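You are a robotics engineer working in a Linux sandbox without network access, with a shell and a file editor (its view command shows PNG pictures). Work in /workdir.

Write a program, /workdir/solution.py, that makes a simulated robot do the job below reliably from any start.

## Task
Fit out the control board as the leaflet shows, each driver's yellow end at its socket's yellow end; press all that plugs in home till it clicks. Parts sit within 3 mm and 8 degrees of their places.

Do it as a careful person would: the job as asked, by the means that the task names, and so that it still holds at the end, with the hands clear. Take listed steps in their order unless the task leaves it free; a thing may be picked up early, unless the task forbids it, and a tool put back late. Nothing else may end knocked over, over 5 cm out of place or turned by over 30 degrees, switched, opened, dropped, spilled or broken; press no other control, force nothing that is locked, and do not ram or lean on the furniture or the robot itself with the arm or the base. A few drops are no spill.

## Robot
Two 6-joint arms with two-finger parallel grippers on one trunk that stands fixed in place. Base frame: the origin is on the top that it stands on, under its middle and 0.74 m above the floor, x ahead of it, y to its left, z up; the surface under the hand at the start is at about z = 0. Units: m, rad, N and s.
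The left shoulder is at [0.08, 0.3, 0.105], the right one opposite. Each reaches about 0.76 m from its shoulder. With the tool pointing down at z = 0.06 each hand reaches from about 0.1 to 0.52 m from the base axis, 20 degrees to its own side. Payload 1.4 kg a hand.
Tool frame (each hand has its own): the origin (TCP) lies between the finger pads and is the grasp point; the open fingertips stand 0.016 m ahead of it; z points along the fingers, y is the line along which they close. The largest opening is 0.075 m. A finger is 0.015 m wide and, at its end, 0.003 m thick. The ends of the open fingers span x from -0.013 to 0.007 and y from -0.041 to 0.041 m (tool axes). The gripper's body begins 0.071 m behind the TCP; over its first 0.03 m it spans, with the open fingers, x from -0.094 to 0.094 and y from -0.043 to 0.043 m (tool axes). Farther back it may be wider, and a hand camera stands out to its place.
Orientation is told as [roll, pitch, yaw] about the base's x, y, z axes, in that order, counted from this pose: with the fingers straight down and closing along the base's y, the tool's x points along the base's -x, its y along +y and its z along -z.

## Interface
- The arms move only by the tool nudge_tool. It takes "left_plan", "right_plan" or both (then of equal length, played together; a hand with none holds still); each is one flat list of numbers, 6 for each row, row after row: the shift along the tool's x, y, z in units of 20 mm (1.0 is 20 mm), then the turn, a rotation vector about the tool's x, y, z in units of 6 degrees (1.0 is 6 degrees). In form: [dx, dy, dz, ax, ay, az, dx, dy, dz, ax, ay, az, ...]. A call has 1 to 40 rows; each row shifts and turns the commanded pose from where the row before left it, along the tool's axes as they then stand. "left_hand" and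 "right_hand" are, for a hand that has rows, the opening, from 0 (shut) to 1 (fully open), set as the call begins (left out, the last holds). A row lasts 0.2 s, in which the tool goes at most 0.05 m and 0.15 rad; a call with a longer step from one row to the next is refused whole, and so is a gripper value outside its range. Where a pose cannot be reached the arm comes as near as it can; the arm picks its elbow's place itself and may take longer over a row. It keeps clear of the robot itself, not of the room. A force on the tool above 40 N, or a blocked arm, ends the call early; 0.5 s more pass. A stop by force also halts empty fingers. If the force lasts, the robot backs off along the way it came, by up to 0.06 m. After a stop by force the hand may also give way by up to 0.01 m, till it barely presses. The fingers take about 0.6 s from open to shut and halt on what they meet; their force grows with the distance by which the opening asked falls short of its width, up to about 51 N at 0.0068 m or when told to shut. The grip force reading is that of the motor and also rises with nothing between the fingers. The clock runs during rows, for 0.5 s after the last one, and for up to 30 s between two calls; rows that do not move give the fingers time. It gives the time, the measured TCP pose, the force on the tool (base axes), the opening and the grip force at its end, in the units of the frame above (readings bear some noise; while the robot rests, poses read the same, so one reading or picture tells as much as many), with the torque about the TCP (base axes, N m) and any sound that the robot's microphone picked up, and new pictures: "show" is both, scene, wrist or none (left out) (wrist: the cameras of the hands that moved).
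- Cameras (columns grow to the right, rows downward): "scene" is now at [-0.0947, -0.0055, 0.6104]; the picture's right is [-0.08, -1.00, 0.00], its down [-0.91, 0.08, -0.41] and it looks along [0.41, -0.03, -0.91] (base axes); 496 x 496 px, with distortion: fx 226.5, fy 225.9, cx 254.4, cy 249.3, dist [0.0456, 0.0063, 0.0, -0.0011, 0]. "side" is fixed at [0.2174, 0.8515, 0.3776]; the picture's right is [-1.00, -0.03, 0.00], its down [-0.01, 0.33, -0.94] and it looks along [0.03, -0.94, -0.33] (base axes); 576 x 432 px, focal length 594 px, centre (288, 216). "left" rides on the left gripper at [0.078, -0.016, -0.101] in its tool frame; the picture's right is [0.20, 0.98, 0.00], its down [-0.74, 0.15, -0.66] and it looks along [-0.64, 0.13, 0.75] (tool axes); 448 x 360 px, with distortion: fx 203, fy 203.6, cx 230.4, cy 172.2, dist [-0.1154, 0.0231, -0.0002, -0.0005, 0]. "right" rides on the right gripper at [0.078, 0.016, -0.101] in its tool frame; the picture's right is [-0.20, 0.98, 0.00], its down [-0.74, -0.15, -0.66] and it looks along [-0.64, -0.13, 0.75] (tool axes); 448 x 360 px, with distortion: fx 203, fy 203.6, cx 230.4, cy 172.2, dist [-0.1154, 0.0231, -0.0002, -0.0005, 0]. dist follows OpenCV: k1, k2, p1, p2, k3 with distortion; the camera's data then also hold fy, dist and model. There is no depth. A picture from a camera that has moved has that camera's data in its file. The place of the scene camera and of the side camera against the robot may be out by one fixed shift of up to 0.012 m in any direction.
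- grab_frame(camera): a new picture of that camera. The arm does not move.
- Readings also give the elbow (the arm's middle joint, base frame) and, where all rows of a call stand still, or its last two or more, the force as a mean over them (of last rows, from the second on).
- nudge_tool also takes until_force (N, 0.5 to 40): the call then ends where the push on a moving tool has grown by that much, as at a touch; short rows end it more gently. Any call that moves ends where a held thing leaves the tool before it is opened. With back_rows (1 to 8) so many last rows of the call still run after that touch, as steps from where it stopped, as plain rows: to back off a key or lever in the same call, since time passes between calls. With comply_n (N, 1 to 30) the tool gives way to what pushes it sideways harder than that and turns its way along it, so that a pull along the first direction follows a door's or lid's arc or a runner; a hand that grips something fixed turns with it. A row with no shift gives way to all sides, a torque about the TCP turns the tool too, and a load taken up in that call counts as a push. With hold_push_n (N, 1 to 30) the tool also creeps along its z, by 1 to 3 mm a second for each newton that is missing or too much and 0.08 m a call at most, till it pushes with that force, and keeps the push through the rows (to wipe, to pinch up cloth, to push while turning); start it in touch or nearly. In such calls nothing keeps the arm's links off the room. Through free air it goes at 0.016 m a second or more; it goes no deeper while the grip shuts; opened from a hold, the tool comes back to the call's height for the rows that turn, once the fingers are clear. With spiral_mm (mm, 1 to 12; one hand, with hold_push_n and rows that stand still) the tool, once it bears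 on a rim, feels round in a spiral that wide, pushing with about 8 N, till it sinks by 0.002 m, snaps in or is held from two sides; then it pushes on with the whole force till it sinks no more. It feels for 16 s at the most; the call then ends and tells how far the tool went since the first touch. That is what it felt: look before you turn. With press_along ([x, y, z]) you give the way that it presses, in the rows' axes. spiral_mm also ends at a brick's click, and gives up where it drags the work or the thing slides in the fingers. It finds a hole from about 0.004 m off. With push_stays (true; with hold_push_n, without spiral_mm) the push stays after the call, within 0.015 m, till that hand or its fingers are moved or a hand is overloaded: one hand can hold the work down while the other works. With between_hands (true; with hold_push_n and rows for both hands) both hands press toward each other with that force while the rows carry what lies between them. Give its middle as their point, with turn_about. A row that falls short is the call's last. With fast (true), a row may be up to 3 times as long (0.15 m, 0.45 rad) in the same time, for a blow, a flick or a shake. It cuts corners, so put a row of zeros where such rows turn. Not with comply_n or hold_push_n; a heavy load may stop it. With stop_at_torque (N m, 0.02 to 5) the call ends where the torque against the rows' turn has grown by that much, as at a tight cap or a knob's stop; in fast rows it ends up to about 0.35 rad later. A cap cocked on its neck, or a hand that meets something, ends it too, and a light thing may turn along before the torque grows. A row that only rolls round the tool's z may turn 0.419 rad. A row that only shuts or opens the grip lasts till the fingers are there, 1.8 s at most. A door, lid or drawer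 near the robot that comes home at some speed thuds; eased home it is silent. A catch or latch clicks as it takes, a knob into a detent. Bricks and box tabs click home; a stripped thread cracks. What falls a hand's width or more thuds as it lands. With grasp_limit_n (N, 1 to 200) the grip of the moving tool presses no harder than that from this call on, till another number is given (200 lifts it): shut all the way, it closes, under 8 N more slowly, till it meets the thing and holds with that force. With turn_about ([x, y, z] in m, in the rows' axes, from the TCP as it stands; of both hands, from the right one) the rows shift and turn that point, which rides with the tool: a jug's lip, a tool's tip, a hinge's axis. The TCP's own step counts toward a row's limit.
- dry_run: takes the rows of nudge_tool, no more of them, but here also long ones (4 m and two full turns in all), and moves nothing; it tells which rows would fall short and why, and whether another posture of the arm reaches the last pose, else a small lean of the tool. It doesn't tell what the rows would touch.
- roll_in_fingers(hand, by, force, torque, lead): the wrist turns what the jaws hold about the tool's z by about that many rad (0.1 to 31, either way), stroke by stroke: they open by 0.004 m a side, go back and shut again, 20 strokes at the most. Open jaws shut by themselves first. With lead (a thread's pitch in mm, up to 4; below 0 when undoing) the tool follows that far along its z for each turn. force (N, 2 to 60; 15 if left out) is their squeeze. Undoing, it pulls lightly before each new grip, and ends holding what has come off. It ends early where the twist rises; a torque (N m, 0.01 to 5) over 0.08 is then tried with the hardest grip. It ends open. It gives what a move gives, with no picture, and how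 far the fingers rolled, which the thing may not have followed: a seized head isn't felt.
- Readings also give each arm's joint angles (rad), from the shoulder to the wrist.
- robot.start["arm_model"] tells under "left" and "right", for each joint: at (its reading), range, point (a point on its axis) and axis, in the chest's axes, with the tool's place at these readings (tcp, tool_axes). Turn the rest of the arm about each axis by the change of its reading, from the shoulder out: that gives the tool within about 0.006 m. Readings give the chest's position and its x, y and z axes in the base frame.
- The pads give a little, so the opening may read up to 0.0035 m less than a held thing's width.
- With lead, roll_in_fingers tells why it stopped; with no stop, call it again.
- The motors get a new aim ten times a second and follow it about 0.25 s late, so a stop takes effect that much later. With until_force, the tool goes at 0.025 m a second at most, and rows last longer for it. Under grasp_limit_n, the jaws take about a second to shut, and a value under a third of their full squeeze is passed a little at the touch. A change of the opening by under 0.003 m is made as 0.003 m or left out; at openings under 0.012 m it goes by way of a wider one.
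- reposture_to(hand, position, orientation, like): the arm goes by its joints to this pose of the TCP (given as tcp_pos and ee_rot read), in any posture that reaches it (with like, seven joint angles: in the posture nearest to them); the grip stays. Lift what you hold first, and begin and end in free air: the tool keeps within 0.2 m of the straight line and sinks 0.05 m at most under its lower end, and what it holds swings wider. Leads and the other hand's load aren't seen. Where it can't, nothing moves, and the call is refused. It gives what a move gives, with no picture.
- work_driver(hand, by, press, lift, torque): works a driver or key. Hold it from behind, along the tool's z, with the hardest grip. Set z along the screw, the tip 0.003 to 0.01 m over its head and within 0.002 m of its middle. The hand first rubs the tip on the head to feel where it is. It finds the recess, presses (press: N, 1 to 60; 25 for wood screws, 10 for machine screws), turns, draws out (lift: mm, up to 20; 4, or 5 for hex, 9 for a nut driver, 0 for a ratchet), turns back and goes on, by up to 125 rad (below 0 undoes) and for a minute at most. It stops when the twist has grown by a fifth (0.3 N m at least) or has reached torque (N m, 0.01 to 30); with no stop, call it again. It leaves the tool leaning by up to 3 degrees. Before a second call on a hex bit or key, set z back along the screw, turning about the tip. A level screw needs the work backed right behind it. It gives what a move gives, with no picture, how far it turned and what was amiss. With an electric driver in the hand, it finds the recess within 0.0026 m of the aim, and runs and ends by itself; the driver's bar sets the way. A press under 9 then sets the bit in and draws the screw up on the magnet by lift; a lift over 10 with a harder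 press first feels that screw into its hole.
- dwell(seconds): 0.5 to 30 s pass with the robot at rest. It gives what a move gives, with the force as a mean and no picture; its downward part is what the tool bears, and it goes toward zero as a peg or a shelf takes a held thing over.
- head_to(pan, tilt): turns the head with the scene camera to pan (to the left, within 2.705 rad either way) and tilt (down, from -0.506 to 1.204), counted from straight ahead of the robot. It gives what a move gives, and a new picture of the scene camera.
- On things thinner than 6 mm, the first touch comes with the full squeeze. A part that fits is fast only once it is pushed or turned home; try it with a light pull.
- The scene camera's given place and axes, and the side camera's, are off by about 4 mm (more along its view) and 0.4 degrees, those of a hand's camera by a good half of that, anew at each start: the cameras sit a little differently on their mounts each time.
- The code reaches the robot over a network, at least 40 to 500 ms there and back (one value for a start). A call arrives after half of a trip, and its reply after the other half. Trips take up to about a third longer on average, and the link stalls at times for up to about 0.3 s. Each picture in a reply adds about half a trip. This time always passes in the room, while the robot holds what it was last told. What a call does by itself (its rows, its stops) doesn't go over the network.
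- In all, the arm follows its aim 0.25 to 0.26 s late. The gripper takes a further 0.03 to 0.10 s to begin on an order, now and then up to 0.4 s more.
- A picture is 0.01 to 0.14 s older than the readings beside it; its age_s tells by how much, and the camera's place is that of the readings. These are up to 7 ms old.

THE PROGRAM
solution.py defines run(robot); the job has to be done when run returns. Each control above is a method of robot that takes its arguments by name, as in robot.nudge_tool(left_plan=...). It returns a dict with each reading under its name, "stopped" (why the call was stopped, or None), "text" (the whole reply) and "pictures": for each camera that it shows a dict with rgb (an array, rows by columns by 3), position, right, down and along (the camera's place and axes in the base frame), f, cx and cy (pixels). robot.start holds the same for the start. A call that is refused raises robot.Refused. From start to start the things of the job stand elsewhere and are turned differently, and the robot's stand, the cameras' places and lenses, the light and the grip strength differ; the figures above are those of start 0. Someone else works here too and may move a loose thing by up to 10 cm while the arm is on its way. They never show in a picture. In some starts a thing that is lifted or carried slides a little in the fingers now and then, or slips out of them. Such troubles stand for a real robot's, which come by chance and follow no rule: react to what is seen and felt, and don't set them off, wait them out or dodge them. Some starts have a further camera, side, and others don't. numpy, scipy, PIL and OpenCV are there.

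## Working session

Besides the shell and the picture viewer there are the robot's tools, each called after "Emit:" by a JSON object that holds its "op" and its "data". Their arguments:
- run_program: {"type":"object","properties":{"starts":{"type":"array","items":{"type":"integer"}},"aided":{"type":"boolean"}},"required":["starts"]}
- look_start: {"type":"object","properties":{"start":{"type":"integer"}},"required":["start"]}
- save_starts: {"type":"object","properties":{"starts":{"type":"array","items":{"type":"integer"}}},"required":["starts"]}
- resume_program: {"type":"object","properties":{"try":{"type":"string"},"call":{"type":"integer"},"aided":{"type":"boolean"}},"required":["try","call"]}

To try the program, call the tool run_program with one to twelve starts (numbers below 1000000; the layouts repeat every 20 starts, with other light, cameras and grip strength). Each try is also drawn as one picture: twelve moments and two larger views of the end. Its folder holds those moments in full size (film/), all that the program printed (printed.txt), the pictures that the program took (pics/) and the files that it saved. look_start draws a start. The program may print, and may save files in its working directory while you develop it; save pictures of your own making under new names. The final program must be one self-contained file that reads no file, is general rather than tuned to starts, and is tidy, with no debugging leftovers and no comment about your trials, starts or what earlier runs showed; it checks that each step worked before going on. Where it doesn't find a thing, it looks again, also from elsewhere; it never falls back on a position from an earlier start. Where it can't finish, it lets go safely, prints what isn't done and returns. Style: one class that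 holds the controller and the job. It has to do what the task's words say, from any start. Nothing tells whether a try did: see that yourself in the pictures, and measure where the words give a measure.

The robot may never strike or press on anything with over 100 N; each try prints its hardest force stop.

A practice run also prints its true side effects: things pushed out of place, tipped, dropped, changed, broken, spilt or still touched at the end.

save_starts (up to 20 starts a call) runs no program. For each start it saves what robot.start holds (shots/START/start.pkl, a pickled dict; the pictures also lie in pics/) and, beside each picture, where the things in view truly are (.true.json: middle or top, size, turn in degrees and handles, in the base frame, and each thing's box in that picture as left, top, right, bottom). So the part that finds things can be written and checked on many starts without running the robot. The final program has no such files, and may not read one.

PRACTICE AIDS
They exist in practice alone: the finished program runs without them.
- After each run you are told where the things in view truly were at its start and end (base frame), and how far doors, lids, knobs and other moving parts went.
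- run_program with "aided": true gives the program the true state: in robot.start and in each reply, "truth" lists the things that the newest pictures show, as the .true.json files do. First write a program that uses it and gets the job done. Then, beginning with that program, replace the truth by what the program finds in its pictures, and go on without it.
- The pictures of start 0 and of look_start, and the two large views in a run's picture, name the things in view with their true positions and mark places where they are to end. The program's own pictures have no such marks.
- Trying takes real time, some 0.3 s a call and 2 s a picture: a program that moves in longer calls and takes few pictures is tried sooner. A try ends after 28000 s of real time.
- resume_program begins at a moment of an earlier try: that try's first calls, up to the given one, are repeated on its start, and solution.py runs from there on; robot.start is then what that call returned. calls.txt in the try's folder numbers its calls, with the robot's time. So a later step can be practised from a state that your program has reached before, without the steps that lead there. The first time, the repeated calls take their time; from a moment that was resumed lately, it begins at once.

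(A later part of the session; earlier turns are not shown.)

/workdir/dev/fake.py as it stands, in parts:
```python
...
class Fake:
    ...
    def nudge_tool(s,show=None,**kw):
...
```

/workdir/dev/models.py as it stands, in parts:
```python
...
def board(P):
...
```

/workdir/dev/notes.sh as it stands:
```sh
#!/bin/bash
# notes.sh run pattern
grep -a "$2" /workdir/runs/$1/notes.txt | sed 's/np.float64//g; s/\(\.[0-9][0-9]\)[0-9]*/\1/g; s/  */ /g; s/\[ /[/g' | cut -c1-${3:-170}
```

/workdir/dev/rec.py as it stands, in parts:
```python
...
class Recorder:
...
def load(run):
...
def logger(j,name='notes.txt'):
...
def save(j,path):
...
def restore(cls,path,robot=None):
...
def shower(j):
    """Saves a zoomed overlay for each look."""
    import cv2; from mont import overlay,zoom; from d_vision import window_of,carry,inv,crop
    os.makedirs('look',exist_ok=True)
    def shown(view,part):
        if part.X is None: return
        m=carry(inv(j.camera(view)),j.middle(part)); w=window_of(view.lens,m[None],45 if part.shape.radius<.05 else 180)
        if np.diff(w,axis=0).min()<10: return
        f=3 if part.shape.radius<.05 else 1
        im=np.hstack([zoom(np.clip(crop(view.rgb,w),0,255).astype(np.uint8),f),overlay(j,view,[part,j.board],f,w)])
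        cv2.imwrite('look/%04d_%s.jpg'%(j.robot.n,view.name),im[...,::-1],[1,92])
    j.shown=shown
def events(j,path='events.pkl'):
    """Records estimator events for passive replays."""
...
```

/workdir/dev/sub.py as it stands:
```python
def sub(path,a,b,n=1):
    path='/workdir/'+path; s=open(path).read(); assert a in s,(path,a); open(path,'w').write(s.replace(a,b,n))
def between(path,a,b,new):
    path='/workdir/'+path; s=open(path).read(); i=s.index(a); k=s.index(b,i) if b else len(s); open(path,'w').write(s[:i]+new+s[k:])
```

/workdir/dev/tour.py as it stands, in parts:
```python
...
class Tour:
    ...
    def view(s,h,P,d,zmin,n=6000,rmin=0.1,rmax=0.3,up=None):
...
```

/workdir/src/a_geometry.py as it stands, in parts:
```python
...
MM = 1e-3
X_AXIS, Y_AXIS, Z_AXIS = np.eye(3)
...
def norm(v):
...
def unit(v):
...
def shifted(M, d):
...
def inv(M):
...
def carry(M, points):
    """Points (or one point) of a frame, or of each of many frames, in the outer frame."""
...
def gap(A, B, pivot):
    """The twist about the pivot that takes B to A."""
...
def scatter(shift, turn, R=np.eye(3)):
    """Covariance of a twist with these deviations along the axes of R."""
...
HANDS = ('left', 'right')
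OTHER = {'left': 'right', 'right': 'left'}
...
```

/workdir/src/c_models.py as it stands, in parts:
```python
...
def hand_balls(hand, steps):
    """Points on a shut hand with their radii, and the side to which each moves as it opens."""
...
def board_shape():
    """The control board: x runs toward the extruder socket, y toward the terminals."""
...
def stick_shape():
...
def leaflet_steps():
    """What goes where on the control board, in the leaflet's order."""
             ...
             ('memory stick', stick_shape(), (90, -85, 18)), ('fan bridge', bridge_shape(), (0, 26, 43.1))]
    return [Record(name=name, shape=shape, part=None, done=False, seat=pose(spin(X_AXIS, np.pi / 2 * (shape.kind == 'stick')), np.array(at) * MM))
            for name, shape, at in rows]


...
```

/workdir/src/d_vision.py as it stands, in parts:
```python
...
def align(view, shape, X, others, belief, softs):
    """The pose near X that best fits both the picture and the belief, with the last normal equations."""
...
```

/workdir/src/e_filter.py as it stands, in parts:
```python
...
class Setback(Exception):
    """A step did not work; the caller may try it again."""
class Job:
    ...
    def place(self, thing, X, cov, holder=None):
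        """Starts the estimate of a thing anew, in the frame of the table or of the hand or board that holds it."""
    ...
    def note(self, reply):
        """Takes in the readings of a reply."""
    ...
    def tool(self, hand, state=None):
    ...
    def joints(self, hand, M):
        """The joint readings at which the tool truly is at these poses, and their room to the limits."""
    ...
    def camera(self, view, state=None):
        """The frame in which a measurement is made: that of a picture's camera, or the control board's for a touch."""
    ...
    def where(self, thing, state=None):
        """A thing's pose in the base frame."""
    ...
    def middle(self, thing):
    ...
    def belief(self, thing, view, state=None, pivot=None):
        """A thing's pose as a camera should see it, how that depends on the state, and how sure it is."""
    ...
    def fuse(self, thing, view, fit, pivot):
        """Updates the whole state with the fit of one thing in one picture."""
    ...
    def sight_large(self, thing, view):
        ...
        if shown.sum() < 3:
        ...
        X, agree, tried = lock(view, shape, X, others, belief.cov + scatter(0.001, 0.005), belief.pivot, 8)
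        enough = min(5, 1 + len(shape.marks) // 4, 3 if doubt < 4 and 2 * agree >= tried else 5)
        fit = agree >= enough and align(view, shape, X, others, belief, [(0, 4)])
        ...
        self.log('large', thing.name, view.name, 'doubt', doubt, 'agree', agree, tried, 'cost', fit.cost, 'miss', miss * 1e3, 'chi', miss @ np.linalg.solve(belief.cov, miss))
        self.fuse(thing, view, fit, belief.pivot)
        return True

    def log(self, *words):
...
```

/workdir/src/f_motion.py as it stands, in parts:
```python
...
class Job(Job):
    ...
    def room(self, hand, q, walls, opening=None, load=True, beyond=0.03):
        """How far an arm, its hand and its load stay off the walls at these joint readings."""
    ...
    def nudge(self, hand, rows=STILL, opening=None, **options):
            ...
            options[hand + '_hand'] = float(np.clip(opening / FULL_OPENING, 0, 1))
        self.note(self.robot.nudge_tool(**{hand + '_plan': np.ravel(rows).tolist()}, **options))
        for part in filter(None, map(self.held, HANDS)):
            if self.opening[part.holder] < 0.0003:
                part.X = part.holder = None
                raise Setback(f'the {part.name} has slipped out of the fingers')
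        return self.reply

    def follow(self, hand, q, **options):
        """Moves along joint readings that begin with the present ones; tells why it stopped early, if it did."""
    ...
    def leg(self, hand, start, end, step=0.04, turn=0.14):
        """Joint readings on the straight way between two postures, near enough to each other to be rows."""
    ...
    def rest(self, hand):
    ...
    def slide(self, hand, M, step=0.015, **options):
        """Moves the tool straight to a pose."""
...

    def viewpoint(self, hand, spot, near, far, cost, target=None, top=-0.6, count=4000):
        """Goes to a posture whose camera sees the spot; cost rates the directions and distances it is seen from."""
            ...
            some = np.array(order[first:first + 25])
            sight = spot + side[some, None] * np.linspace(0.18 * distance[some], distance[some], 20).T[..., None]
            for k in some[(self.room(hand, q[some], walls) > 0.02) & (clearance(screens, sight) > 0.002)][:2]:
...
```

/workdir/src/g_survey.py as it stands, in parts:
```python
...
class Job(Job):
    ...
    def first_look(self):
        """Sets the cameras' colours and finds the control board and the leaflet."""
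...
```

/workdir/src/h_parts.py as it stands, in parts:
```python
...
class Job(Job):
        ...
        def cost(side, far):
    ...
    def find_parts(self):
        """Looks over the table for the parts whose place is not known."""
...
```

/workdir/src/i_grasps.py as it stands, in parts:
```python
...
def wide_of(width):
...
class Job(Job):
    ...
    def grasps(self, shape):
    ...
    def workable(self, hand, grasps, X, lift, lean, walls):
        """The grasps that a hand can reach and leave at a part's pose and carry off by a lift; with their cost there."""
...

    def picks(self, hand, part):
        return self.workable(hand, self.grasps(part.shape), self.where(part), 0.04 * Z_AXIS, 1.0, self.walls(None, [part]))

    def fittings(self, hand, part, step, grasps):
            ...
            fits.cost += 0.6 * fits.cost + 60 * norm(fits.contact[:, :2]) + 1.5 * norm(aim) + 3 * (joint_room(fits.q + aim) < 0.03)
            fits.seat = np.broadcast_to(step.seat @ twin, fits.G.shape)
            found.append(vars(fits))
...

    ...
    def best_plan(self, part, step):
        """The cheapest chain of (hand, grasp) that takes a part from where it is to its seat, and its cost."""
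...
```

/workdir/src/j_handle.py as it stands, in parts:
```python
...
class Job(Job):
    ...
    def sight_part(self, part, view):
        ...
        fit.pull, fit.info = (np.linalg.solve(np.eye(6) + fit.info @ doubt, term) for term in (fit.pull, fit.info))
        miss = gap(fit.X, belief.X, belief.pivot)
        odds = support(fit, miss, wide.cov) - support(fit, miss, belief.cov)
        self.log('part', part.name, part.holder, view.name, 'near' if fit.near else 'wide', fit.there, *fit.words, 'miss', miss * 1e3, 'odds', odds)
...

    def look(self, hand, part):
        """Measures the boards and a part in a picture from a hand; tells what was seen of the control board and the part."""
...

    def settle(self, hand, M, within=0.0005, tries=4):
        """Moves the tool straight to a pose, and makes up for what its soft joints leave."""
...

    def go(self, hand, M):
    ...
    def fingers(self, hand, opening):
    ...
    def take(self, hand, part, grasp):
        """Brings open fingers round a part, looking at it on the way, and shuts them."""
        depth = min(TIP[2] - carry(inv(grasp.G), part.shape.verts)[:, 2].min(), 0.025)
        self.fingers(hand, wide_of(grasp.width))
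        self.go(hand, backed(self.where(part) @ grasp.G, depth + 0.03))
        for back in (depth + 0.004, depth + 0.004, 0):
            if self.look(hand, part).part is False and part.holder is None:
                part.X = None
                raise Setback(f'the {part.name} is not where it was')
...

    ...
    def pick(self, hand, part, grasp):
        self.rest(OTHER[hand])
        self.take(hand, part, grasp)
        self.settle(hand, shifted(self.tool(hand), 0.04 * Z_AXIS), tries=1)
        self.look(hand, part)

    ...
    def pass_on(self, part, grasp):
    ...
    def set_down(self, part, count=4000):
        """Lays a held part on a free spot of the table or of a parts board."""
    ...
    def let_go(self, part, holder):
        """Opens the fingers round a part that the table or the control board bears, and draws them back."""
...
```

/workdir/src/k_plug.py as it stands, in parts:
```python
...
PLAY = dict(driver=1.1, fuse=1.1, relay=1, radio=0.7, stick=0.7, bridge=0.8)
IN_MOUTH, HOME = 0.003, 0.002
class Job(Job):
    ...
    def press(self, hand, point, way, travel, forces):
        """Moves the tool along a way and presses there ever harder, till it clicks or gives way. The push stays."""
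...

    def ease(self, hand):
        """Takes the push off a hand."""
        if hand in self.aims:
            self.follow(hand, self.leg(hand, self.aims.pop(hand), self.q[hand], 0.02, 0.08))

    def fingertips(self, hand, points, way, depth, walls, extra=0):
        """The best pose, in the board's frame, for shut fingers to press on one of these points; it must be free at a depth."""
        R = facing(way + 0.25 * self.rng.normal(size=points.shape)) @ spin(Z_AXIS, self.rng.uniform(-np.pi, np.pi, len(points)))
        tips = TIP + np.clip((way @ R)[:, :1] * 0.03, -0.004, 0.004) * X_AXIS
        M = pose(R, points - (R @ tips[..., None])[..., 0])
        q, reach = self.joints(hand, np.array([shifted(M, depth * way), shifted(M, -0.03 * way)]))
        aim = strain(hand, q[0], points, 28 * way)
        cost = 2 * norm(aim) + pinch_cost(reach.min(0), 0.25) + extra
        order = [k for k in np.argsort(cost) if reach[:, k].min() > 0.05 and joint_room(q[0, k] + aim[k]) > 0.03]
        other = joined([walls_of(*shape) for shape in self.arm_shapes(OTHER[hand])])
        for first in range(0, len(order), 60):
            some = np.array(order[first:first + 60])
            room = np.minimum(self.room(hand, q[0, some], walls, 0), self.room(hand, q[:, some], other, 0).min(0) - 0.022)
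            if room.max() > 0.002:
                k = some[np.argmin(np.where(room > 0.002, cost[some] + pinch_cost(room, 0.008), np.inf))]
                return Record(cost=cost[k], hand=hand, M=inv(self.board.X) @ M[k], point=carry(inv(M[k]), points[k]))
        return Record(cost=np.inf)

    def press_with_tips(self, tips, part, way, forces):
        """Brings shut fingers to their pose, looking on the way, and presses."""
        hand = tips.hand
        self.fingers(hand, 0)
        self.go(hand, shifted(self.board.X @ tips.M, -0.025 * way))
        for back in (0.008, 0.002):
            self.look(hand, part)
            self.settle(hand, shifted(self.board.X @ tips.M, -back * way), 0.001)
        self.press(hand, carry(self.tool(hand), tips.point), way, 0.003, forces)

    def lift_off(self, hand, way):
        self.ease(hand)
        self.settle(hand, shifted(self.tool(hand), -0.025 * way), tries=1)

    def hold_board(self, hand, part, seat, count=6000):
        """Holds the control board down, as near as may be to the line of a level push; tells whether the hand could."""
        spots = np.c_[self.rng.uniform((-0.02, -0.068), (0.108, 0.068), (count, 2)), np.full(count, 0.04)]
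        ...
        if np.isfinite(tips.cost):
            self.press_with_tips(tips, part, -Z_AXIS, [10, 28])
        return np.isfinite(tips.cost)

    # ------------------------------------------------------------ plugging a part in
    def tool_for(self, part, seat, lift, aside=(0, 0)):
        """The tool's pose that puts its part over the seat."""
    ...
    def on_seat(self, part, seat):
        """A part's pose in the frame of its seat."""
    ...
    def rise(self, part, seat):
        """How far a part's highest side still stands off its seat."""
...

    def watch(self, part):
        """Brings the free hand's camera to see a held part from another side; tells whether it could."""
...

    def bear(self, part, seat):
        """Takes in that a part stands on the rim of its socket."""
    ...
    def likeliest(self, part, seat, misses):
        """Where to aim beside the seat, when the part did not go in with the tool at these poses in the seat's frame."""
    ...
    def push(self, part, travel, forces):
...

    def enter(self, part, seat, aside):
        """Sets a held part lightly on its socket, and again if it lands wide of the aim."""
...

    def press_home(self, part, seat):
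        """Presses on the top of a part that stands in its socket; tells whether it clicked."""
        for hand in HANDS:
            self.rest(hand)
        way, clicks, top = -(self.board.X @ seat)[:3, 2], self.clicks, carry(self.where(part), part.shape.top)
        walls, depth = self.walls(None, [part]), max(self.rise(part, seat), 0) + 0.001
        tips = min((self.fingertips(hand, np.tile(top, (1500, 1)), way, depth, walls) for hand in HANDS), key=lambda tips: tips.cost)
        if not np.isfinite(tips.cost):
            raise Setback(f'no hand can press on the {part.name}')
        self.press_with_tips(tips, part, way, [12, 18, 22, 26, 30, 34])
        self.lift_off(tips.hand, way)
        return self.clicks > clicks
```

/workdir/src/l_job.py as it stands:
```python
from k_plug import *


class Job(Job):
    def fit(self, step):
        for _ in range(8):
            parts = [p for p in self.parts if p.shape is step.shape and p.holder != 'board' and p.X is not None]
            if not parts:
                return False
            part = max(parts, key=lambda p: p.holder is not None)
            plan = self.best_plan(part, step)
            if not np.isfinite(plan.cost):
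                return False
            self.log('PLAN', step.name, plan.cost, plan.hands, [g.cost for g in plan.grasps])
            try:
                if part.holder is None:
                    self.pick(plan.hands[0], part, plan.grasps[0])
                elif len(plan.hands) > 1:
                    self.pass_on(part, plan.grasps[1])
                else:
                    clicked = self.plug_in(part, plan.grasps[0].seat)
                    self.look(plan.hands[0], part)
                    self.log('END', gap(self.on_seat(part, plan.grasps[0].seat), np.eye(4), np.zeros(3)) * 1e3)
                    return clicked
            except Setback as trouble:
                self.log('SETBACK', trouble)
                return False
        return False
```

View /workdir/v/a.png

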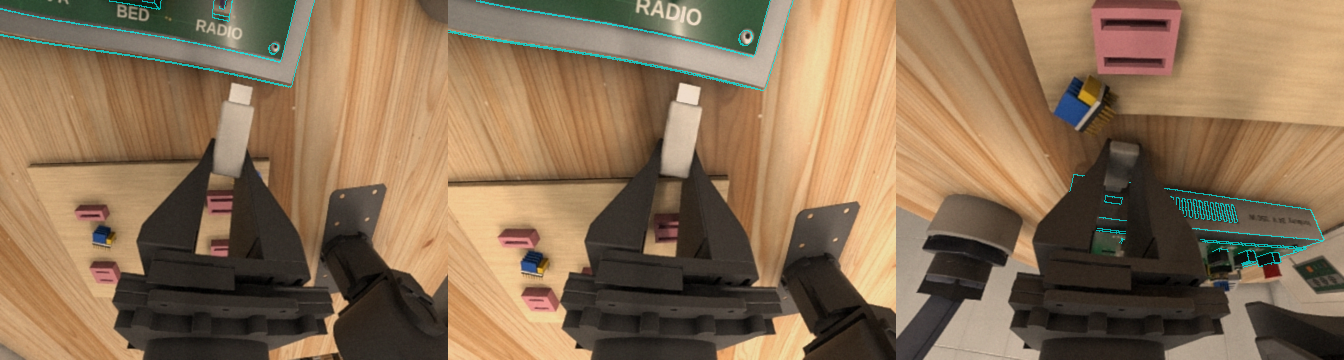

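```bash
cd /workdir; python3 - <<'E'
import sys; sys.path[:0]=['dev']
from sub import *
# board: direct fit where little shows
between('src/e_filter.py',"        enough = min(5","        miss = gap(fit.X, belief.X, belief.pivot)\n        self.log('large'","""        seen = agree >= min(5, 1 + len(shape.marks) // 4, 3 if doubt < 4 and 2 * agree >= tried else 5)
        glimpsed = thing is self.board and 2 < tried <= 8 and doubt < 6
        if seen or glimpsed:
            fit = align(view, shape, X, others, belief, [(0, 4)]) if seen else align(view, shape, belief.X, others, belief, [(1, 5), (0, 5)])
        if not (seen or glimpsed) or not fit:
            if thing is self.board: self.log('large-no', thing.name, view.name, 'doubt', doubt, 'agree', agree, tried)
            return False if tried > 8 else None
""")
sub('src/e_filter.py',"""        self.fuse(thing, view, fit, belief.pivot)
        return True
""","""        self.fuse(thing, view, fit, belief.pivot)
        return seen or None
""")
sub('src/f_motion.py',"""        self.note(self.robot.nudge_tool(**{hand + '_plan': np.ravel(rows).tolist()}, **options))
""","""        try:
            self.note(self.robot.nudge_tool(**{hand + '_plan': np.ravel(rows).tolist()}, **options))
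        except self.robot.Refused as refusal:
            raise Setback(f'a move was refused: {refusal}')
""")
sub('src/f_motion.py',"""    def viewpoint(self, hand, spot, near, far, cost, target=None, top=-0.6, count=4000):""",'''    def ease(self, hand):
        """Takes the push off a hand."""
        if hand in self.aims:
            self.follow(hand, self.leg(hand, self.aims.pop(hand), self.q[hand], 0.02, 0.08))

    def settle(self, hand, M, within=0.0005, tries=4):
        """Moves the tool straight to a pose and makes up for what its soft joints leave; tells how far off it ends."""
        owed = 0
        for k in range(tries):
            miss = gap(M, self.tool(hand), M[:3, 3])
            if norm(miss[:3]) + 0.02 * norm(miss[3:]) < within:
                break
            if k > 1 and norm(miss[:3]) > 0.0035:
                self.aims[hand] = self.q[hand] + owed
                self.ease(hand)
                break
            stopped = self.slide(hand, M)
            if stopped:
                raise Setback(f'the {hand} hand was stopped: {stopped}')
            owed += self.joints(hand, M)[0] - self.q[hand]
        miss = gap(M, self.tool(hand), M[:3, 3])
        self.log('settle', hand, k, miss * 1e3)
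        return norm(miss[:3])

    def back_off(self, hand):
        """Takes the push off a hand and draws it away from what it is close to."""
        self.ease(hand)
        M, part, walls = self.tool(hand), self.held(hand), self.walls(hand)
        if self.room(hand, self.q[hand], walls) < 0.01:
            ways = unit([Z_AXIS, -M[:3, 2], Z_AXIS - 0.99 * M[:3, 2], self.where(part)[:3, 2] if part else Z_AXIS])
            paths = shifted(M, ways[:, None] * np.linspace(0.003, 0.03, 8)[:, None])
            q, reach = self.joints(hand, paths)
            self.slide(hand, paths[np.argmax(self.room(hand, q, walls).sum(1) - (reach.min(1) < 0)), -1])

    def viewpoint(self, hand, spot, near, far, cost, target=None, top=-0.6, count=4000):''')
sub('src/f_motion.py',"np.linspace(0.18 * distance[some], distance[some], 20).T[..., None]","np.geomspace(0.01 if target else 0.18 * distance[some], distance[some], 24).T[..., None]")
between('src/j_handle.py',"    def settle(","    def go(","")
between('src/k_plug.py',"    def ease(","    def fingertips(","")
sub('src/j_handle.py',"""            self.fingers(hand, wide_of(grasp.width))
            raise Setback(f'the {hand} hand has missed""","""            self.fingers(hand, wide_of(grasp.width))
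            self.back_off(hand)
            if part.holder not in HANDS:
                part.X = part.holder = None
            raise Setback(f'the {hand} hand has missed""")
sub('src/j_handle.py',"""            if self.look(hand, part).part is False and part.holder is None:
                part.X = None""","""            if self.look(hand, part).part is False and part.holder not in HANDS:
                part.X = part.holder = None""")
sub('src/j_handle.py',"""        self.take(hand, part, grasp)
        self.settle(hand, shifted(self.tool(hand), 0.04 * Z_AXIS), tries=1)""","""        lift = self.lift_of(part)
        self.take(hand, part, grasp)
        self.settle(hand, shifted(self.tool(hand), lift), tries=1)""")
sub('src/i_grasps.py',"""    def picks(self, hand, part):
        return self.workable(hand, self.grasps(part.shape), self.where(part), 0.04 * Z_AXIS, 1.0, self.walls(None, [part]))
""","""    def lift_of(self, part):
        \"\"\"The move that takes a part off the table or out of a socket.\"\"\"
        return 0.025 * self.where(part)[:3, 2] if part.holder == 'board' else 0.04 * Z_AXIS

    def picks(self, hand, part):
        return self.workable(hand, self.grasps(part.shape), self.where(part), self.lift_of(part), 1.0, self.walls(None, [part]))
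""")
sub('src/i_grasps.py',"""            fits.seat =""","""            fits.cost += 0.5 * (step.shape.kind == 'stick') * (fits.G[:, 2, 0] > 0)  # The hand would shade it from its camera.
            fits.seat =""")

between('src/k_plug.py',"    def watch(","    def bear(",'''    def sunk(self, part, seat):
        """Whether a part's plug is in the socket."""
        off = gap(self.on_seat(part, seat), np.eye(4), np.zeros(3))
        return self.rise(part, seat) < part.shape.plug - IN_MOUTH and norm(off[:3] * [1, 1, 0.3]) < 0.005 and norm(off[3:]) < 0.3

    def watch(self, part):
        """Brings the free hand's camera to see a held part from another side; tells whether it could."""
        hand, spot = OTHER[part.holder], self.where(part)[:3, 3]
        own = unit(carry(self.tool(part.holder), self.mounts[part.holder][:3, 3]) - spot)
        try:
            self.viewpoint(hand, spot, 0.11, 0.3, lambda side, far: 3 * (side @ own) ** 2 + 3 * (side[:, 2] - 0.45) ** 2 + 10 * far,
                           part, -0.72, 12000)
        except Setback:
            return False
        return True

''')
between('src/k_plug.py',"    def enter(","    def press_home(",'''    def hover(self, part, seat, lift, aside=(0, 0), within=0.001):
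        """Holds a part over its seat, provided that the hand, as it now holds the part, has room to plug it in."""
        hand = part.holder
        q, reach = self.joints(hand, self.tool_for(part, seat, 0, aside))
        if reach < 0 or self.room(hand, q, self.walls(None, [part]), load=False) < -0.0025:
            raise Setback(f'the {part.name} sits askew in the fingers')
        self.settle(hand, self.tool_for(part, seat, part.shape.plug + lift, aside), within, 6)

    def enter(self, part, seat, aside):
        """Sets a held part lightly on its socket, and again if it lands wide of the aim."""
        for _ in range(4):
            self.hover(part, seat, 0.0015, aside, 0.0005)
            self.push(part, 0.004, [5])
            self.log('PECK', aside * 1e3, gap(self.on_seat(part, seat), np.eye(4), np.zeros(3)) * 1e3)
            wide = norm(self.on_seat(part, seat)[:2, 3] - aside)
            if wide < 0.8 * MM * PLAY[part.shape.kind] or self.sunk(part, seat):
                break
        if wide > 0.005:
            raise Setback(f'the {part.name} is held off its socket')

    def plug_in(self, part, seat):
        """Brings a held part to its socket, feels for the way in, presses and lets go; tells whether it clicked."""
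        hand, helper, shape = part.holder, OTHER[part.holder], part.shape
        eyes, misses, clicks = [hand], [], self.clicks
        self.rest(helper)
        self.go(hand, shifted(self.tool_for(part, seat, shape.plug + 0.004), 0.035 * Z_AXIS))
        self.look(hand, part)
        if shape.kind == 'stick' and self.watch(part):
            self.look(helper, part)
        self.hover(part, seat, 0.004)
        sure = self.look(hand, part).board and shape.kind != 'bridge'
        for attempt in range(10):
            if shape.kind == 'stick':
                if attempt == 0:
                    self.hold_board(helper, part, seat)
            elif attempt == bool(sure) and self.watch(part):
                self.look(helper, part)
                eyes.append(helper)
            self.enter(part, seat, self.likeliest(part, seat, misses))
            misses.append(inv(self.board.X @ seat) @ self.tool(hand))
            for stroke in range(3):
                if self.clicks > clicks or stroke and not (self.sunk(part, seat) and self.rise(part, seat) > HOME):
                    break
                self.push(part, 0, [10, 14, 18, 22 + 2 * (attempt > 1)] if shape.kind != 'bridge' else [8, 12])
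            for eye in eyes * (self.clicks == clicks):
                self.look(eye, part)
            self.log('SEAT', attempt, self.clicks > clicks, gap(self.on_seat(part, seat), np.eye(4), np.zeros(3)) * 1e3, self.rise(part, seat) * 1e3)
            if self.clicks > clicks or self.sunk(part, seat):
                break
            self.bear(part, seat)
        else:
            raise Setback(f'the {part.name} does not go in')
        self.let_go(part, 'board')
        self.back_off(helper)
        return self.clicks > clicks

''')
between('src/k_plug.py',"    def lift_off(","    def hold_board(","")
between('src/k_plug.py',"    def press_home(",None,'''    def press_home(self, part, seat):
        """Presses on the top of a part that stands in its socket; tells the hand that did, and whether it clicked."""
        for hand in HANDS:
            self.rest(hand)
        way, clicks, top = -(self.board.X @ seat)[:3, 2], self.clicks, carry(self.where(part), part.shape.top)
        walls, depth = self.walls(None, [part]), max(self.rise(part, seat), 0) + 0.001
        tips = min((self.fingertips(hand, np.tile(top, (1500, 1)), way, depth, walls) for hand in HANDS), key=lambda tips: tips.cost)
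        if not np.isfinite(tips.cost):
            raise Setback(f'no hand can press on the {part.name}')
        hand = tips.hand
        self.poise(tips, part, way)
        if part.shape.kind == 'stick':
            self.hold_board(OTHER[hand], part, seat)
        self.press_with_tips(tips, way, [12, 18, 22, 26, 30, 34])
        self.ease(hand)
        self.settle(hand, shifted(self.tool(hand), -0.025 * way), tries=1)
        self.back_off(OTHER[hand])
        return hand, self.clicks > clicks
''')
between('src/k_plug.py',"    def press_with_tips(","    def hold_board(",'''    def poise(self, tips, part, way):
        """Brings shut fingers near to where they are to press, looking on the way."""
        self.fingers(tips.hand, 0)
        self.go(tips.hand, shifted(self.board.X @ tips.M, -0.025 * way))
        self.look(tips.hand, part)
        self.settle(tips.hand, shifted(self.board.X @ tips.M, -0.008 * way), 0.001)
        self.look(tips.hand, part)

    def press_with_tips(self, tips, way, forces):
        self.settle(tips.hand, shifted(self.board.X @ tips.M, -0.002 * way), 0.001)
        self.press(tips.hand, carry(self.tool(tips.hand), tips.point), way, 0.003, forces)

''')
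sub('src/k_plug.py',"""            self.press_with_tips(tips, part, -Z_AXIS, [10, 28])
        return np.isfinite(tips.cost)
""","""            self.poise(tips, part, -Z_AXIS)
            self.press_with_tips(tips, -Z_AXIS, [10, 28])
""")
sub('src/k_plug.py',"level push; tells whether the hand could.","level push, if the hand can reach it.")
sub('src/c_models.py',"part=None, done=False, seat=","part=None, presses=0, seat=")
open('src/l_job.py','w').write('''from k_plug import *


class Job(Job):
    # ------------------------------------------------------------ the job

    def socket_of(self, part, step):
        """The seat of a step in which a part stands, if it does."""
        return next((seat for seat in step.seat @ np.array(step.shape.twins) if self.sunk(part, seat)), None)

    def confirm(self, step, part, seat, hand, clicked):
        """Looks at a part that has been put in. It is done if it has clicked, or sits low after being pressed twice."""
        seen = self.look(hand, part).part
        self.log('END', step.name, clicked, seen, gap(self.on_seat(part, seat), np.eye(4), np.zeros(3)) * 1e3)
        low = seen is not False and self.sunk(part, seat) and self.rise(part, seat) < HOME
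        if clicked or low and (step.presses > 1 or step.shape.kind == 'bridge'):
            self.place(part, seat, scatter(0.0003, 0.01), 'board')
            step.part = part
        elif seen is False:
            part.X = part.holder = None

    def ease_of(self, part):
        return min(self.picks(hand, part).cost.min(initial=np.inf) for hand in HANDS)

    def advance(self, step):
        """Takes the next action that a step needs."""
        held = [part for part in self.parts if part.holder in HANDS]
        if held and held[0].shape is not step.shape:
            return self.set_down(held[0])
        fitted = [other.part for other in self.steps]
        parts = held or [part for part in self.parts if part.shape is step.shape and part.X is not None and part not in fitted]
        if not parts:
            return self.find_parts()
        part = min(parts, key=lambda part: part.holder is None and self.socket_of(part, step) is None and self.ease_of(part))
        seat = None if held else self.socket_of(part, step)
        if seat is not None and step.presses < 2:
            step.presses += 1
            return self.confirm(step, part, seat, *self.press_home(part, seat))
        plan = self.best_plan(part, step)
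        if not np.isfinite(plan.cost):
            if held:
                return self.set_down(part)
            part.X = part.holder = None
            raise Setback(f'no hand can take the {part.name}')
        self.log('PLAN', step.name, plan.cost, plan.hands, np.array([g.cost for g in plan.grasps]))
        if not held:
            step.presses = 0
            self.pick(plan.hands[0], part, plan.grasps[0])
        elif len(plan.hands) > 1:
            self.pass_on(part, plan.grasps[1])
        else:
            seat = plan.grasps[0].seat
            self.confirm(step, part, seat, plan.hands[0], self.plug_in(part, seat))

    def attempt(self, action, *arguments):
        """Runs an action; after a setback the hands are drawn back. Tells whether it worked."""
        try:
            action(*arguments)
            return True
        except Setback as trouble:
            print(trouble)
            self.log('SETBACK', trouble)
        for hand in sorted(HANDS, key=lambda hand: self.held(hand) is None):
            with suppress(Setback):
                self.back_off(hand)
        return False

    def fit(self, step):
        setbacks = 0
        for _ in range(24):
            if step.part is None and setbacks < 8:
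                setbacks += not self.attempt(self.advance, step)

    def clear_away(self, hand):
        """Lays down what a hand still holds and takes the hand out of the way."""
        if self.held(hand):
            self.set_down(self.held(hand))
        self.rest(hand)

    def work(self):
        self.first_look()
        for step in self.steps[:-1] + self.steps:
            self.fit(step)
        for hand in HANDS:
            any(self.attempt(self.clear_away, hand) for _ in range(3))
        undone = [step.name for step in self.steps if step.part is None]
        print('Not done: ' + ', '.join(undone) if undone else 'All parts are fitted.')
''')
sub('src/a_geometry.py',"import cv2\n","from contextlib import suppress\n\nimport cv2\n")
E
cat > solution.py <<'E'
import sys; sys.path[:0]=['/workdir/dev']
from rec import *
from l_job import *
def run(robot):
    cv2.setNumThreads(1); robot=Recorder(robot); j=restore(Job,'/workdir/runs/017_start0/job_469.pkl',robot); logger(j); shower(j); j.note(robot.start); events(j)
    j.aims={}; j.parts[10].shape=j.steps[10].shape=stick_shape(); j.parts[11].shape.plug=.0164
    for s in j.steps: s.part=None; s.presses=0
    for k in (10,11):
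        save(j,f'job_{robot.n}.pkl'); step=j.steps[k]; bad=0
        for _ in range(10):
            if step.part is None and bad<2: bad+=not j.attempt(j.advance,step)
        print(step.name,step.part is not None)
E
python3 -c "
import sys; sys.path[:0]=['src']
import l_job"
```

```text
(no output)
```

Emit:
{"op": "resume_program", "data": {"try": "017_start0", "call": 469, "aided": true}}

```text
start 0: the program ran to its end; ended at 1012 s after 218 calls; force stops 0; side effects: none; picture: runs/020_start0/film.png
truly, at the start (base frame, m): control board middle [0.248, -0.03, 0.03], turned 163.0 degrees; fan bridge middle [0.382, -0.28, 0.029], turned -72.0 degrees; axis driver module middle [0.199, 0.319, 0.017], turned 88.0 degrees; axis driver module middle [0.347, 0.221, 0.017], turned -110.0 degrees; axis driver module middle [0.188, 0.164, 0.017], turned 136.0 degrees; axis driver module middle [0.232, 0.29, 0.017], turned 90.0 degrees; extruder driver module middle [0.35, 0.343, 0.017], turned -101.0 degrees; blade fuse middle [0.222, -0.245, 0.011], turned 73.0 degrees; blade fuse middle [0.296, -0.297, 0.011], turned 169.0 degrees; blade fuse middle [0.228, -0.191, 0.011], turned -109.0 degrees; bed relay middle [0.405, 0.246, 0.023], turned 2.0 degrees; radio card middle [0.348, 0.187, 0.033], turned -95.0 degrees; memory stick middle [0.237, -0.385, 0.02], turned -90.0 degrees; parts board middle [0.295, -0.305, 0.01], turned -90.0 degrees; parts board middle [0.293, 0.248, 0.01], turned -95.0 degrees; leaflet middle [0.565, -0.043, 0.133], turned -91.0 degrees
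truly, at the end (base frame, m): control board middle [0.248, -0.03, 0.03], turned 163.0 degrees; fan bridge middle [0.241, -0.055, 0.066], turned -17.0 degrees; axis driver module middle [0.199, 0.319, 0.017], turned 88.0 degrees; axis driver module middle [0.347, 0.221, 0.017], turned -110.0 degrees; axis driver module middle [0.188, 0.164, 0.017], turned 136.0 degrees; axis driver module middle [0.307, -0.078, 0.063], turned 163.0 degrees; extruder driver module middle [0.35, 0.343, 0.017], turned -101.0 degrees; blade fuse middle [0.345, -0.015, 0.056], turned 163.0 degrees; blade fuse middle [0.296, -0.297, 0.011], turned 169.0 degrees; blade fuse middle [0.261, -0.243, 0.011], turned -137.0 degrees; bed relay middle [0.239, 0.017, 0.062], turned -17.0 degrees; radio card middle [0.192, 0.032, 0.065], turned 163.0 degrees; memory stick middle [0.191, 0.093, 0.022], turned -17.0 degrees; parts board middle [0.293, 0.248, 0.01], turned -95.0 degrees; leaflet middle [0.565, -0.043, 0.133], turned -91.0 degrees; parts board middle [0.295, -0.305, 0.01], turned -90.0 degrees
memory stick True
the right hand is held off the bridge
fan bridge True
```

```bash
cd /workdir; dev/notes.sh 020_start0 "PLAN\|PECK\|SEAT\|END\|press\|SETB\|hold\|shut\|part bridge" 150 | cut -d' ' -f2- | head -90
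```

```text
0 PLAN memory stick 2.25 ['right', 'left'] [0.23 1.02]
19 shut right 17.0 18.0 50.7
21 PLAN memory stick 2.24 ['right', 'left'] [0.22 1.02]
41 shut left 17.0 18.0 51.3
46 PLAN memory stick 1.08 ['left'] [1.08]
56 hold right 0.44 [0.09 0.05 0.06]
66 press right 10 [0.8 0.73 15.84] [0.01 -0.7 1.79 1.18 -6.83 2.33] 
67 press right 28 [-1.4 1.83 27.97] [-0.55 -4.75 -3.38 -18.6 0.19 0.94] 
73 press left 5 [2.64 6.6 -0.09] [-1.09 0.81 0.98 -2.78 3.99 4.3 ] 
74 PECK [0. 0.] [-0.98 0.71 10.74 1.28 -6.26 6.04]
77 press left 5 [1.58 7.72 -0.09] [-0.51 0.41 1.18 -2.43 4.9 4.05] 
78 PECK [0. 0.] [-1.17 -2.09 10.94 -0.83 -1.37 5.46]
85 press left 5 [2.21 5.18 -0.16] [0.01 0.6 0.6 -3.77 1.31 4.05] 
86 PECK [0. 0.] [0.7 -0.74 12.02 -0.28 -5.7 -0.09]
90 press left 5 [1.9 5.37 0.8 ] [-0.85 0.45 0.03 -4. 3.52 -4.46] 
91 PECK [0. 0.] [-1.88 0.73 10.53 4.66 7.36 -0.31]
92 press left 10 [2.62 9.17 0.25] [0.05 -1.67 0.9 -9.75 -0.35 -1. ] 
93 press left 14 [3.21 12.28 -0.03] [0.09 -2.6 1.35 -13.37 4.16 -1.73] 
94 press left 18 [5.33 17.77 0.29] [-0.08 -3.04 1.61 -18.38 5.04 -0.46] 
95 press left 22 [6.15 22.11 0.99] [-0.2 -4.07 2.24 -22.11 6.47 -0.44] 
97 SEAT 0 False [-0.7 0.94 11.47 -0.58 -1.48 -3.92] 11.49
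104 press left 5 [2.12 7. 0.51] [1.58 0.96 -1.18 2.76 -1.12 3.04] 
105 PECK [0. 0.] [0.25 2.67 12.45 4.63 -10.78 7.05]
112 press left 5 [3.1 6.01 1.25] [0.78 0.75 -0.48 -1.03 -2.76 -1.24] 
113 PECK [0. 0.] [-0.65 0.91 12.29 6.91 2.85 0.76]
120 press left 5 [0.54 6.74 -0.17] [-0.08 0.48 0.58 1.32 3.54 -1.95] 
121 PECK [0. 0.] [0.65 0.82 10.99 5.94 -0.16 5.95]
128 press left 5 [1.99 5.73 0.55] [0.48 0.78 -0.61 1.33 3.57 -2.96] 
129 PECK [0. 0.] [0.22 0.85 12.23 5.94 -0.9 9.07]
130 press left 10 [2.1 10.51 0.07] [-1.16 -2.72 0.65 -10.27 3.89 -6.98] 
131 press left 14 [3.07 13.94 0.5 ] [-1.41 -3.17 0.8 -14.29 7.41 -4.47] 
132 press left 18 [5.14 16.89 0.74] [-1.41 -3.98 1.63 -18.34 7.96 -7.22] 
133 press left 22 [5.39 21.83 -0.2 ] [-1.35 -4.81 1.79 -20.22 8.63 -5.21] 
135 SEAT 1 False [0.43 1.45 11.51 2.9 5.22 16.24] 11.57
142 press left 5 [0.11 7.13 0.2 ] [0.37 1.71 -0.4 6.07 7.98 -2.44] 
143 PECK [0. -0.5] [-1.69 2.92 13.31 10.61 1.51 20.23]
150 press left 5 [1.24 3.52 -0.2 ] [-0.92 -1.18 1.51 -8.18 0.94 -4.45] 
151 PECK [0. -0.5] [0.51 -1.48 8.7 -4.95 2.96 -2.54]
152 press left 10 [1.8 6.82 -0.14] [-1.32 -3.52 1.48 -14.98 2.71 -12.22] 
153 press left 14 [3.14 5.68 -2.01] [-2.46 -6.5 1.96 -23.09 6.65 -6.42] 
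154 press left 18 [2.07 10.41 -0.76] [-3.21 -9.14 2.07 -37.27 14.31 -14.93] snap
155 SEAT 2 True [-0.74 -1.73 1.06 -29.49 14.8 7.83] 1.32
160 END memory stick True True [-0.21 -1.72 1.58 -24.76 3.96 10.23]
160 PLAN fan bridge 0.57 ['right'] [0.57]
164 part bridge None right wide True area 11161 colour 1.47 values [1.31 1.46] miss [-1.78 -1.67 -2.76 -14.11 16.23 14.25] odds -2.56
169 part bridge None right near True area 15882 colour 1.54 values [1.61] miss [-0.02 -0.11 -0.36 1.24 2.25 -0.42] odds -8.44
171 part bridge None right near True area 15652 colour 1.52 values [1.51] miss [0.18 -0.12 -0.11 6.14 2.99 1.18] odds -8.84
174 SETBACK the right hand is held off the bridge
175 PLAN fan bridge 0.58 ['right'] [0.58]
178 part bridge None right near True area 11745 colour 1.56 values [1.64] miss [0.55 -0.15 -0.51 -0.4 2.44 0.81] odds -7.73
183 part bridge None right near True area 15775 colour 1.47 values [1.56] miss [0.1 -0.13 0.13 -0.88 -0.28 0.41] odds -9.2
187 part bridge None right near True area 15659 colour 1.61 values [1.67] miss [0.29 -0.15 -0.34 0.32 1.29 0.91] odds -8.84
192 shut right 45.4 46.0 50.9
194 part bridge right right near True area 22787 colour 1.41 values [1.35] miss [0.09 -0.04 0.09 -1.3 1.57 -0.71] odds -3.38
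194 PLAN fan bridge 0.46 ['right'] [0.46]
196 part bridge right right near True area 22755 colour 1.6 values [1.67] miss [0.04 0.02 -0.01 -0.2 0.28 -0.27] odds -8.45
200 part bridge right right near True area 22758 colour 1.6 values [1.68] miss [0.02 0.01 0.02 -0.57 0.13 0.32] odds -9.08
202 part bridge right left near True area 2955 colour 1.35 values [2.19] miss [0.17 -1.05 -0.11 -1.67 3.26 -7.52] odds -5.24
209 press right 5 [-1. 0.26 1.4 ] [-0.75 -0.02 -1.18 -4.32 2.41 2.85] 
210 PECK [0. 0.] [-1.3 0.75 13.16 -0.65 -1.92 1.42]
211 press right 8 [0.81 0.77 -0.66] [-0.78 -2.4 -10.94 -19.38 13.41 4.71] 
212 press right 12 [-0.9 -0.24 1.99] [-0.79 -2.9 -12.66 -30.09 14.48 4.28] 
214 part bridge right right near True area 22603 colour 1.66 values [1.75] miss [-0.04 0.07 -0.47 -2.47 -1.51 -1.38] odds -9.37
215 part bridge right left near True area 3850 colour 1.27 values [1.94] miss [0.06 0.03 -0.04 1.05 1.11 -1.84] odds -8.53
215 SEAT 0 False [-0.56 -0.22 0.65 -24.95 1.7 3.69] 1.41
218 part bridge board right near True area 14944 colour 1.62 values [1.78] miss [-0.43 0.24 -0.02 -3.5 2.32 6.02] odds -4.43
218 END fan bridge False True [-0.41 -0.54 0.8 -18.57 -2.27 1.68]
```

```bash
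cd /workdir; dev/notes.sh 020_start0 "" 130 | awk '$2>=161 && $2<=192' | grep -v "large\|part b"; python3 - <<'E'
import sys; sys.path[:0]=['dev']
from rec import *
L=load('020_start0')
for n in range(168,176):
    r=L[n][2]; print(n,len(L[n][1].get('right_plan',[]))//6,np.round(r['right_tcp_pos'],4)*1e3,np.array(r['right_contact_force']),r['stopped'], r['text'][:0])
E
ls runs/020_start0/film | tr '\n' ' '
```

```text
944 168 settle right 3 [-0.31 2.02 1.03 4.18 0.4 4.49]
947 170 settle right 1 [0.25 0.01 0.32 3.78 -2.99 -0.61]
951 174 settle right 2 [2.33 -0.58 2.77 -1.28 -1.9 -5.12]
951 174 SETBACK the right hand is held off the bridge
953 175 PLAN fan bridge 0.58 ['right'] [0.58]
960 182 settle right 3 [-0.12 0.55 0.4 -0.48 -0.64 0.96]
964 186 settle right 3 [-0.33 -0.12 0.07 3.66 0.13 -2.23]
970 191 settle right 3 [-0.18 -0.16 0.76 -0.97 1.22 0.14]
971 192 shut right 45.4 46.0 50.9
168 1 [ 379.7 -269.8   76.6] [2.3 0.5 0.8] None 
169 1 [ 379.9 -269.6   76.3] [ 0.3  0.2 -0.1] None 
170 1 [ 378.9 -267.7   77.2] [-2.1 -0.2 -1. ] None 
171 1 [ 379.1 -268.2   77.3] [-1.2 -1.1 -0.9] None 
172 2 [ 382.3 -273.3   53.5] [0.2 1.1 0.5] None 
173 1 [ 379.  -275.6   46.6] [0.7 0.7 0.2] None 
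174 1 [ 378.9 -274.6   46.9] [ 1.9  0.5 -0.4] None 
175 3 [ 378.5 -275.5   75.1] [ 1.3 -0.3  0.9] None 
00_720s.png 01_759s.png 02_759s.png 03_801s.png 04_844s.png 05_844s.png 06_889s.png 07_889s.png 08_939s.png 09_990s.png 10_990s.png 11_1012s.png 
```

View /workdir/runs/020_start0/film.png

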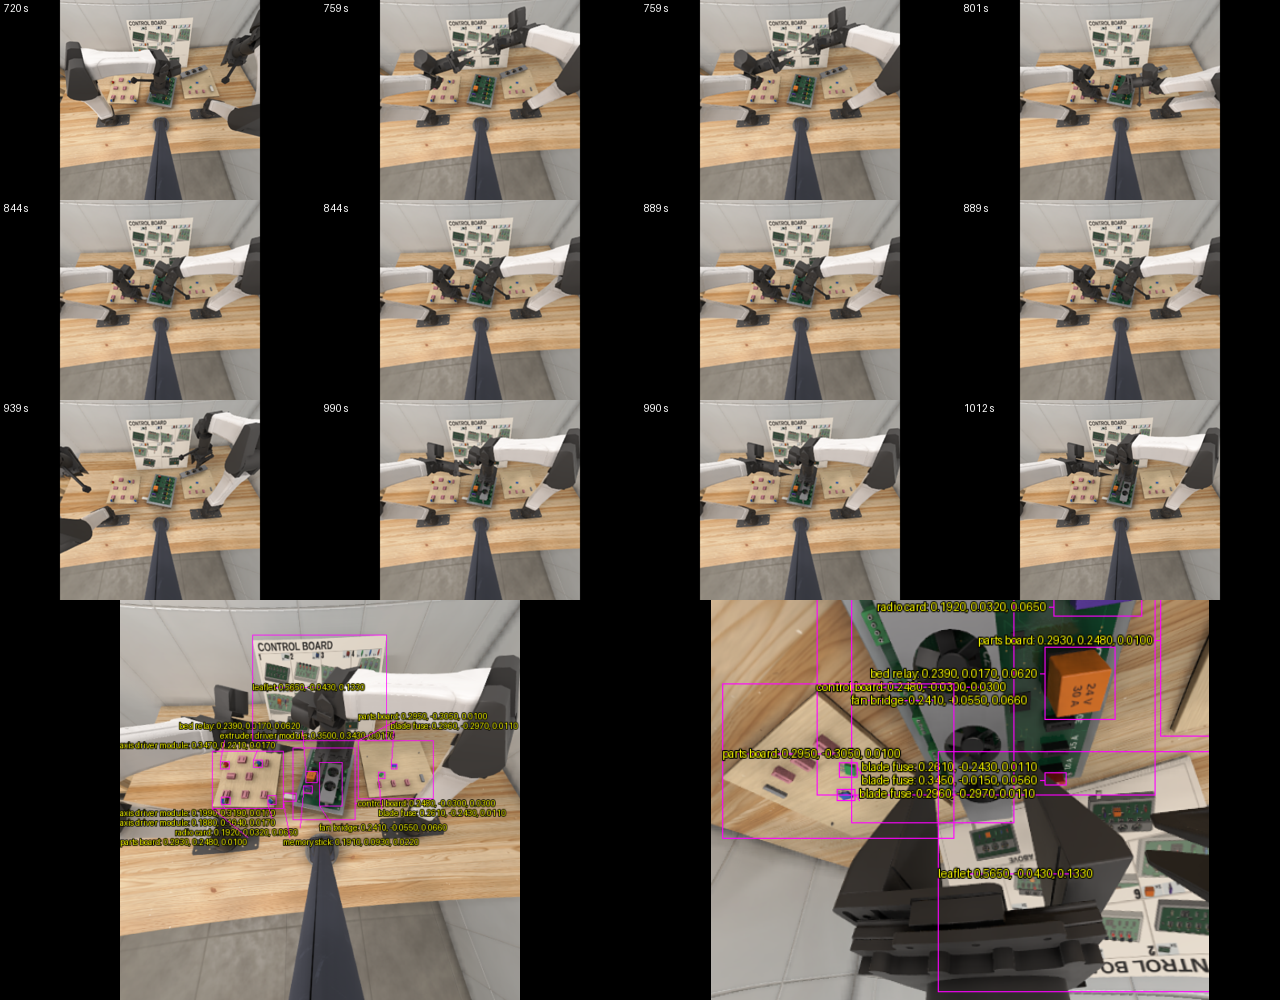

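```bash
cd /workdir; python3 - <<'E'
import sys; sys.path[:0]=['dev']
from sub import *
sub('src/f_motion.py',"""        owed = 0
        for k in range(tries):
            miss = gap(M, self.tool(hand), M[:3, 3])
""","""        owed, miss = 0, np.zeros(6)
        for k in range(tries):
            miss, before = gap(M, self.tool(hand), M[:3, 3]), miss
""")
sub('src/f_motion.py',"if k > 1 and norm(miss[:3]) > 0.0035:","if k > 1 and norm(miss[:3]) > max(0.0035, 2 * norm((miss - before)[:3])):")
sub('src/k_plug.py',"stroke and not (self.sunk(part, seat) and self.rise(part, seat) > HOME):","stroke and not (self.sunk(part, seat) and self.rise(part, seat) > HOME * (2 * stroke - 3)):")
sub('src/k_plug.py',"stroke and not (self.sunk(part, seat) and self.rise(part, seat) > HOME * (2 * stroke - 3)):","stroke and not self.sunk(part, seat):")
sub('src/k_plug.py',"else [8, 12])","else [8, 14])")
E
cat > dev/t23.py <<'E'
from rec import *
from l_job import *
import glob
cv2.setNumThreads(1)
def job(s):
    j=restore(Job,glob.glob(f'runs/012_start{s}/job_*.pkl')[0]); j.close_balls={h:hand_balls(h,(.004,.016,.05)) for h in HANDS}; j.log=lambda *a:None
    j.steps=leaflet_steps(); j.board.shape=board_shape()
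    for p,st in zip(j.parts,j.steps):
        p.shape=st.shape
        if p.X is not None: j.lay(p,p.X)
    return j
if __name__=='__main__':
  for s in sys.argv[1:]:
    j=job(s); out=[]; t0=time.process_time()
    for step,part in zip(j.steps,j.parts):
        if part.X is not None:
            P=j.best_plan(part,step)
            if np.isfinite(P.cost):
                tl=lambda X,g:int(np.degrees(np.arccos(-(X@g.G)[2,2])))
                if P.cost>4.5 or step.shape.kind in('stick','bridge'): out.append('%s:%.1f %s %d/%d'%(step.name[:3],P.cost,''.join(h[0].upper()+'xyz'[abs(g.G[:3,1]).argmax()] for h,g in zip(P.hands,P.grasps)),tl(part.X,P.grasps[0]),tl(j.board.X@P.grasps[-1].seat,P.grasps[-1])))
            else: out.append(step.name[:3]+':NONE picks %s at %s up %s'%([len(j.picks(h,part).cost) for h in HANDS],j.middle(part).round(3),part.X[2,:3].round(1)))
        else: out.append(step.name[:3]+' missing')
        j.place(part,step.seat,0,'board')
    print(s,' | '.join(out),'%ds'%(time.process_time()-t0),flush=True)
E
python3 dev/t23.py 0 1 2 3 4 > /tmp/o.txt & python3 dev/t23.py 5 6 7 8 9; wait; cat /tmp/o.txt
```

```text
5 mem missing | fan:0.6 Ry 14/15 17s
6 X d missing | 10 :NONE picks [0, 0] at [ 0.16 -0.18  0.  ] up [1.  0.  0.1] | 30 :NONE picks [0, 0] at [ 0.3  -0.06 -0.  ] up [-1.  0.  0.] | mem missing | fan:3.6 LyRzLy 43/14 14s
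7 X d missing | 10 :5.7 RyLx 19/29 | 15 :NONE picks [0, 0] at [ 0.41 -0.36  0.01] up [-1.   0.   0.1] | rel:NONE picks [0, 0] at [0.53 0.25 0.01] up [-0.9 -0.4  0. ] | mem missing | fan:0.7 Ry 13/14 13s
8 15 :NONE picks [0, 0] at [ 0.33 -0.36  0.01] up [-1.  -0.   0.1] | mem missing | fan:3.7 Ry 30/29 14s
9 X d missing | Z2 :4.9 LyRxLy 17/0 | 15 :NONE picks [0, 0] at [ 0.21 -0.14  0.  ] up [-1.   0.   0.1] | mem:2.3 RxLx 1/14 | fan:2.5 RzLy 45/15 23s
0 15 :4.9 RyLx 3/14 | 30 :5.0 RyLx 4/14 | mem missing | fan:0.6 Ry 15/14 21s
1 30 :5.6 RyLx 4/14 | mem missing | fan:0.6 Ry 12/14 13s
2 mem missing | fan:0.7 Ry 13/14 19s
3 X d:4.7 LyRxLy 3/15 | Z1 :4.8 LyRxLy 17/15 | Z2 :5.9 LyRxLy 33/15 | 10 :8.0 LyRxLy 19/0 | 30 :5.8 RyLx 11/29 | mem:1.6 Rx 15/14 | fan:3.9 RyLy 43/30 24s
4 15 :NONE picks [0, 0] at [ 0.43 -0.17  0.  ] up [-0.8  0.1  0.6] | 30 :4.9 RyLx 4/14 | mem:2.6 RyLx 25/14 | fan:0.6 Ry 16/14 21s
```

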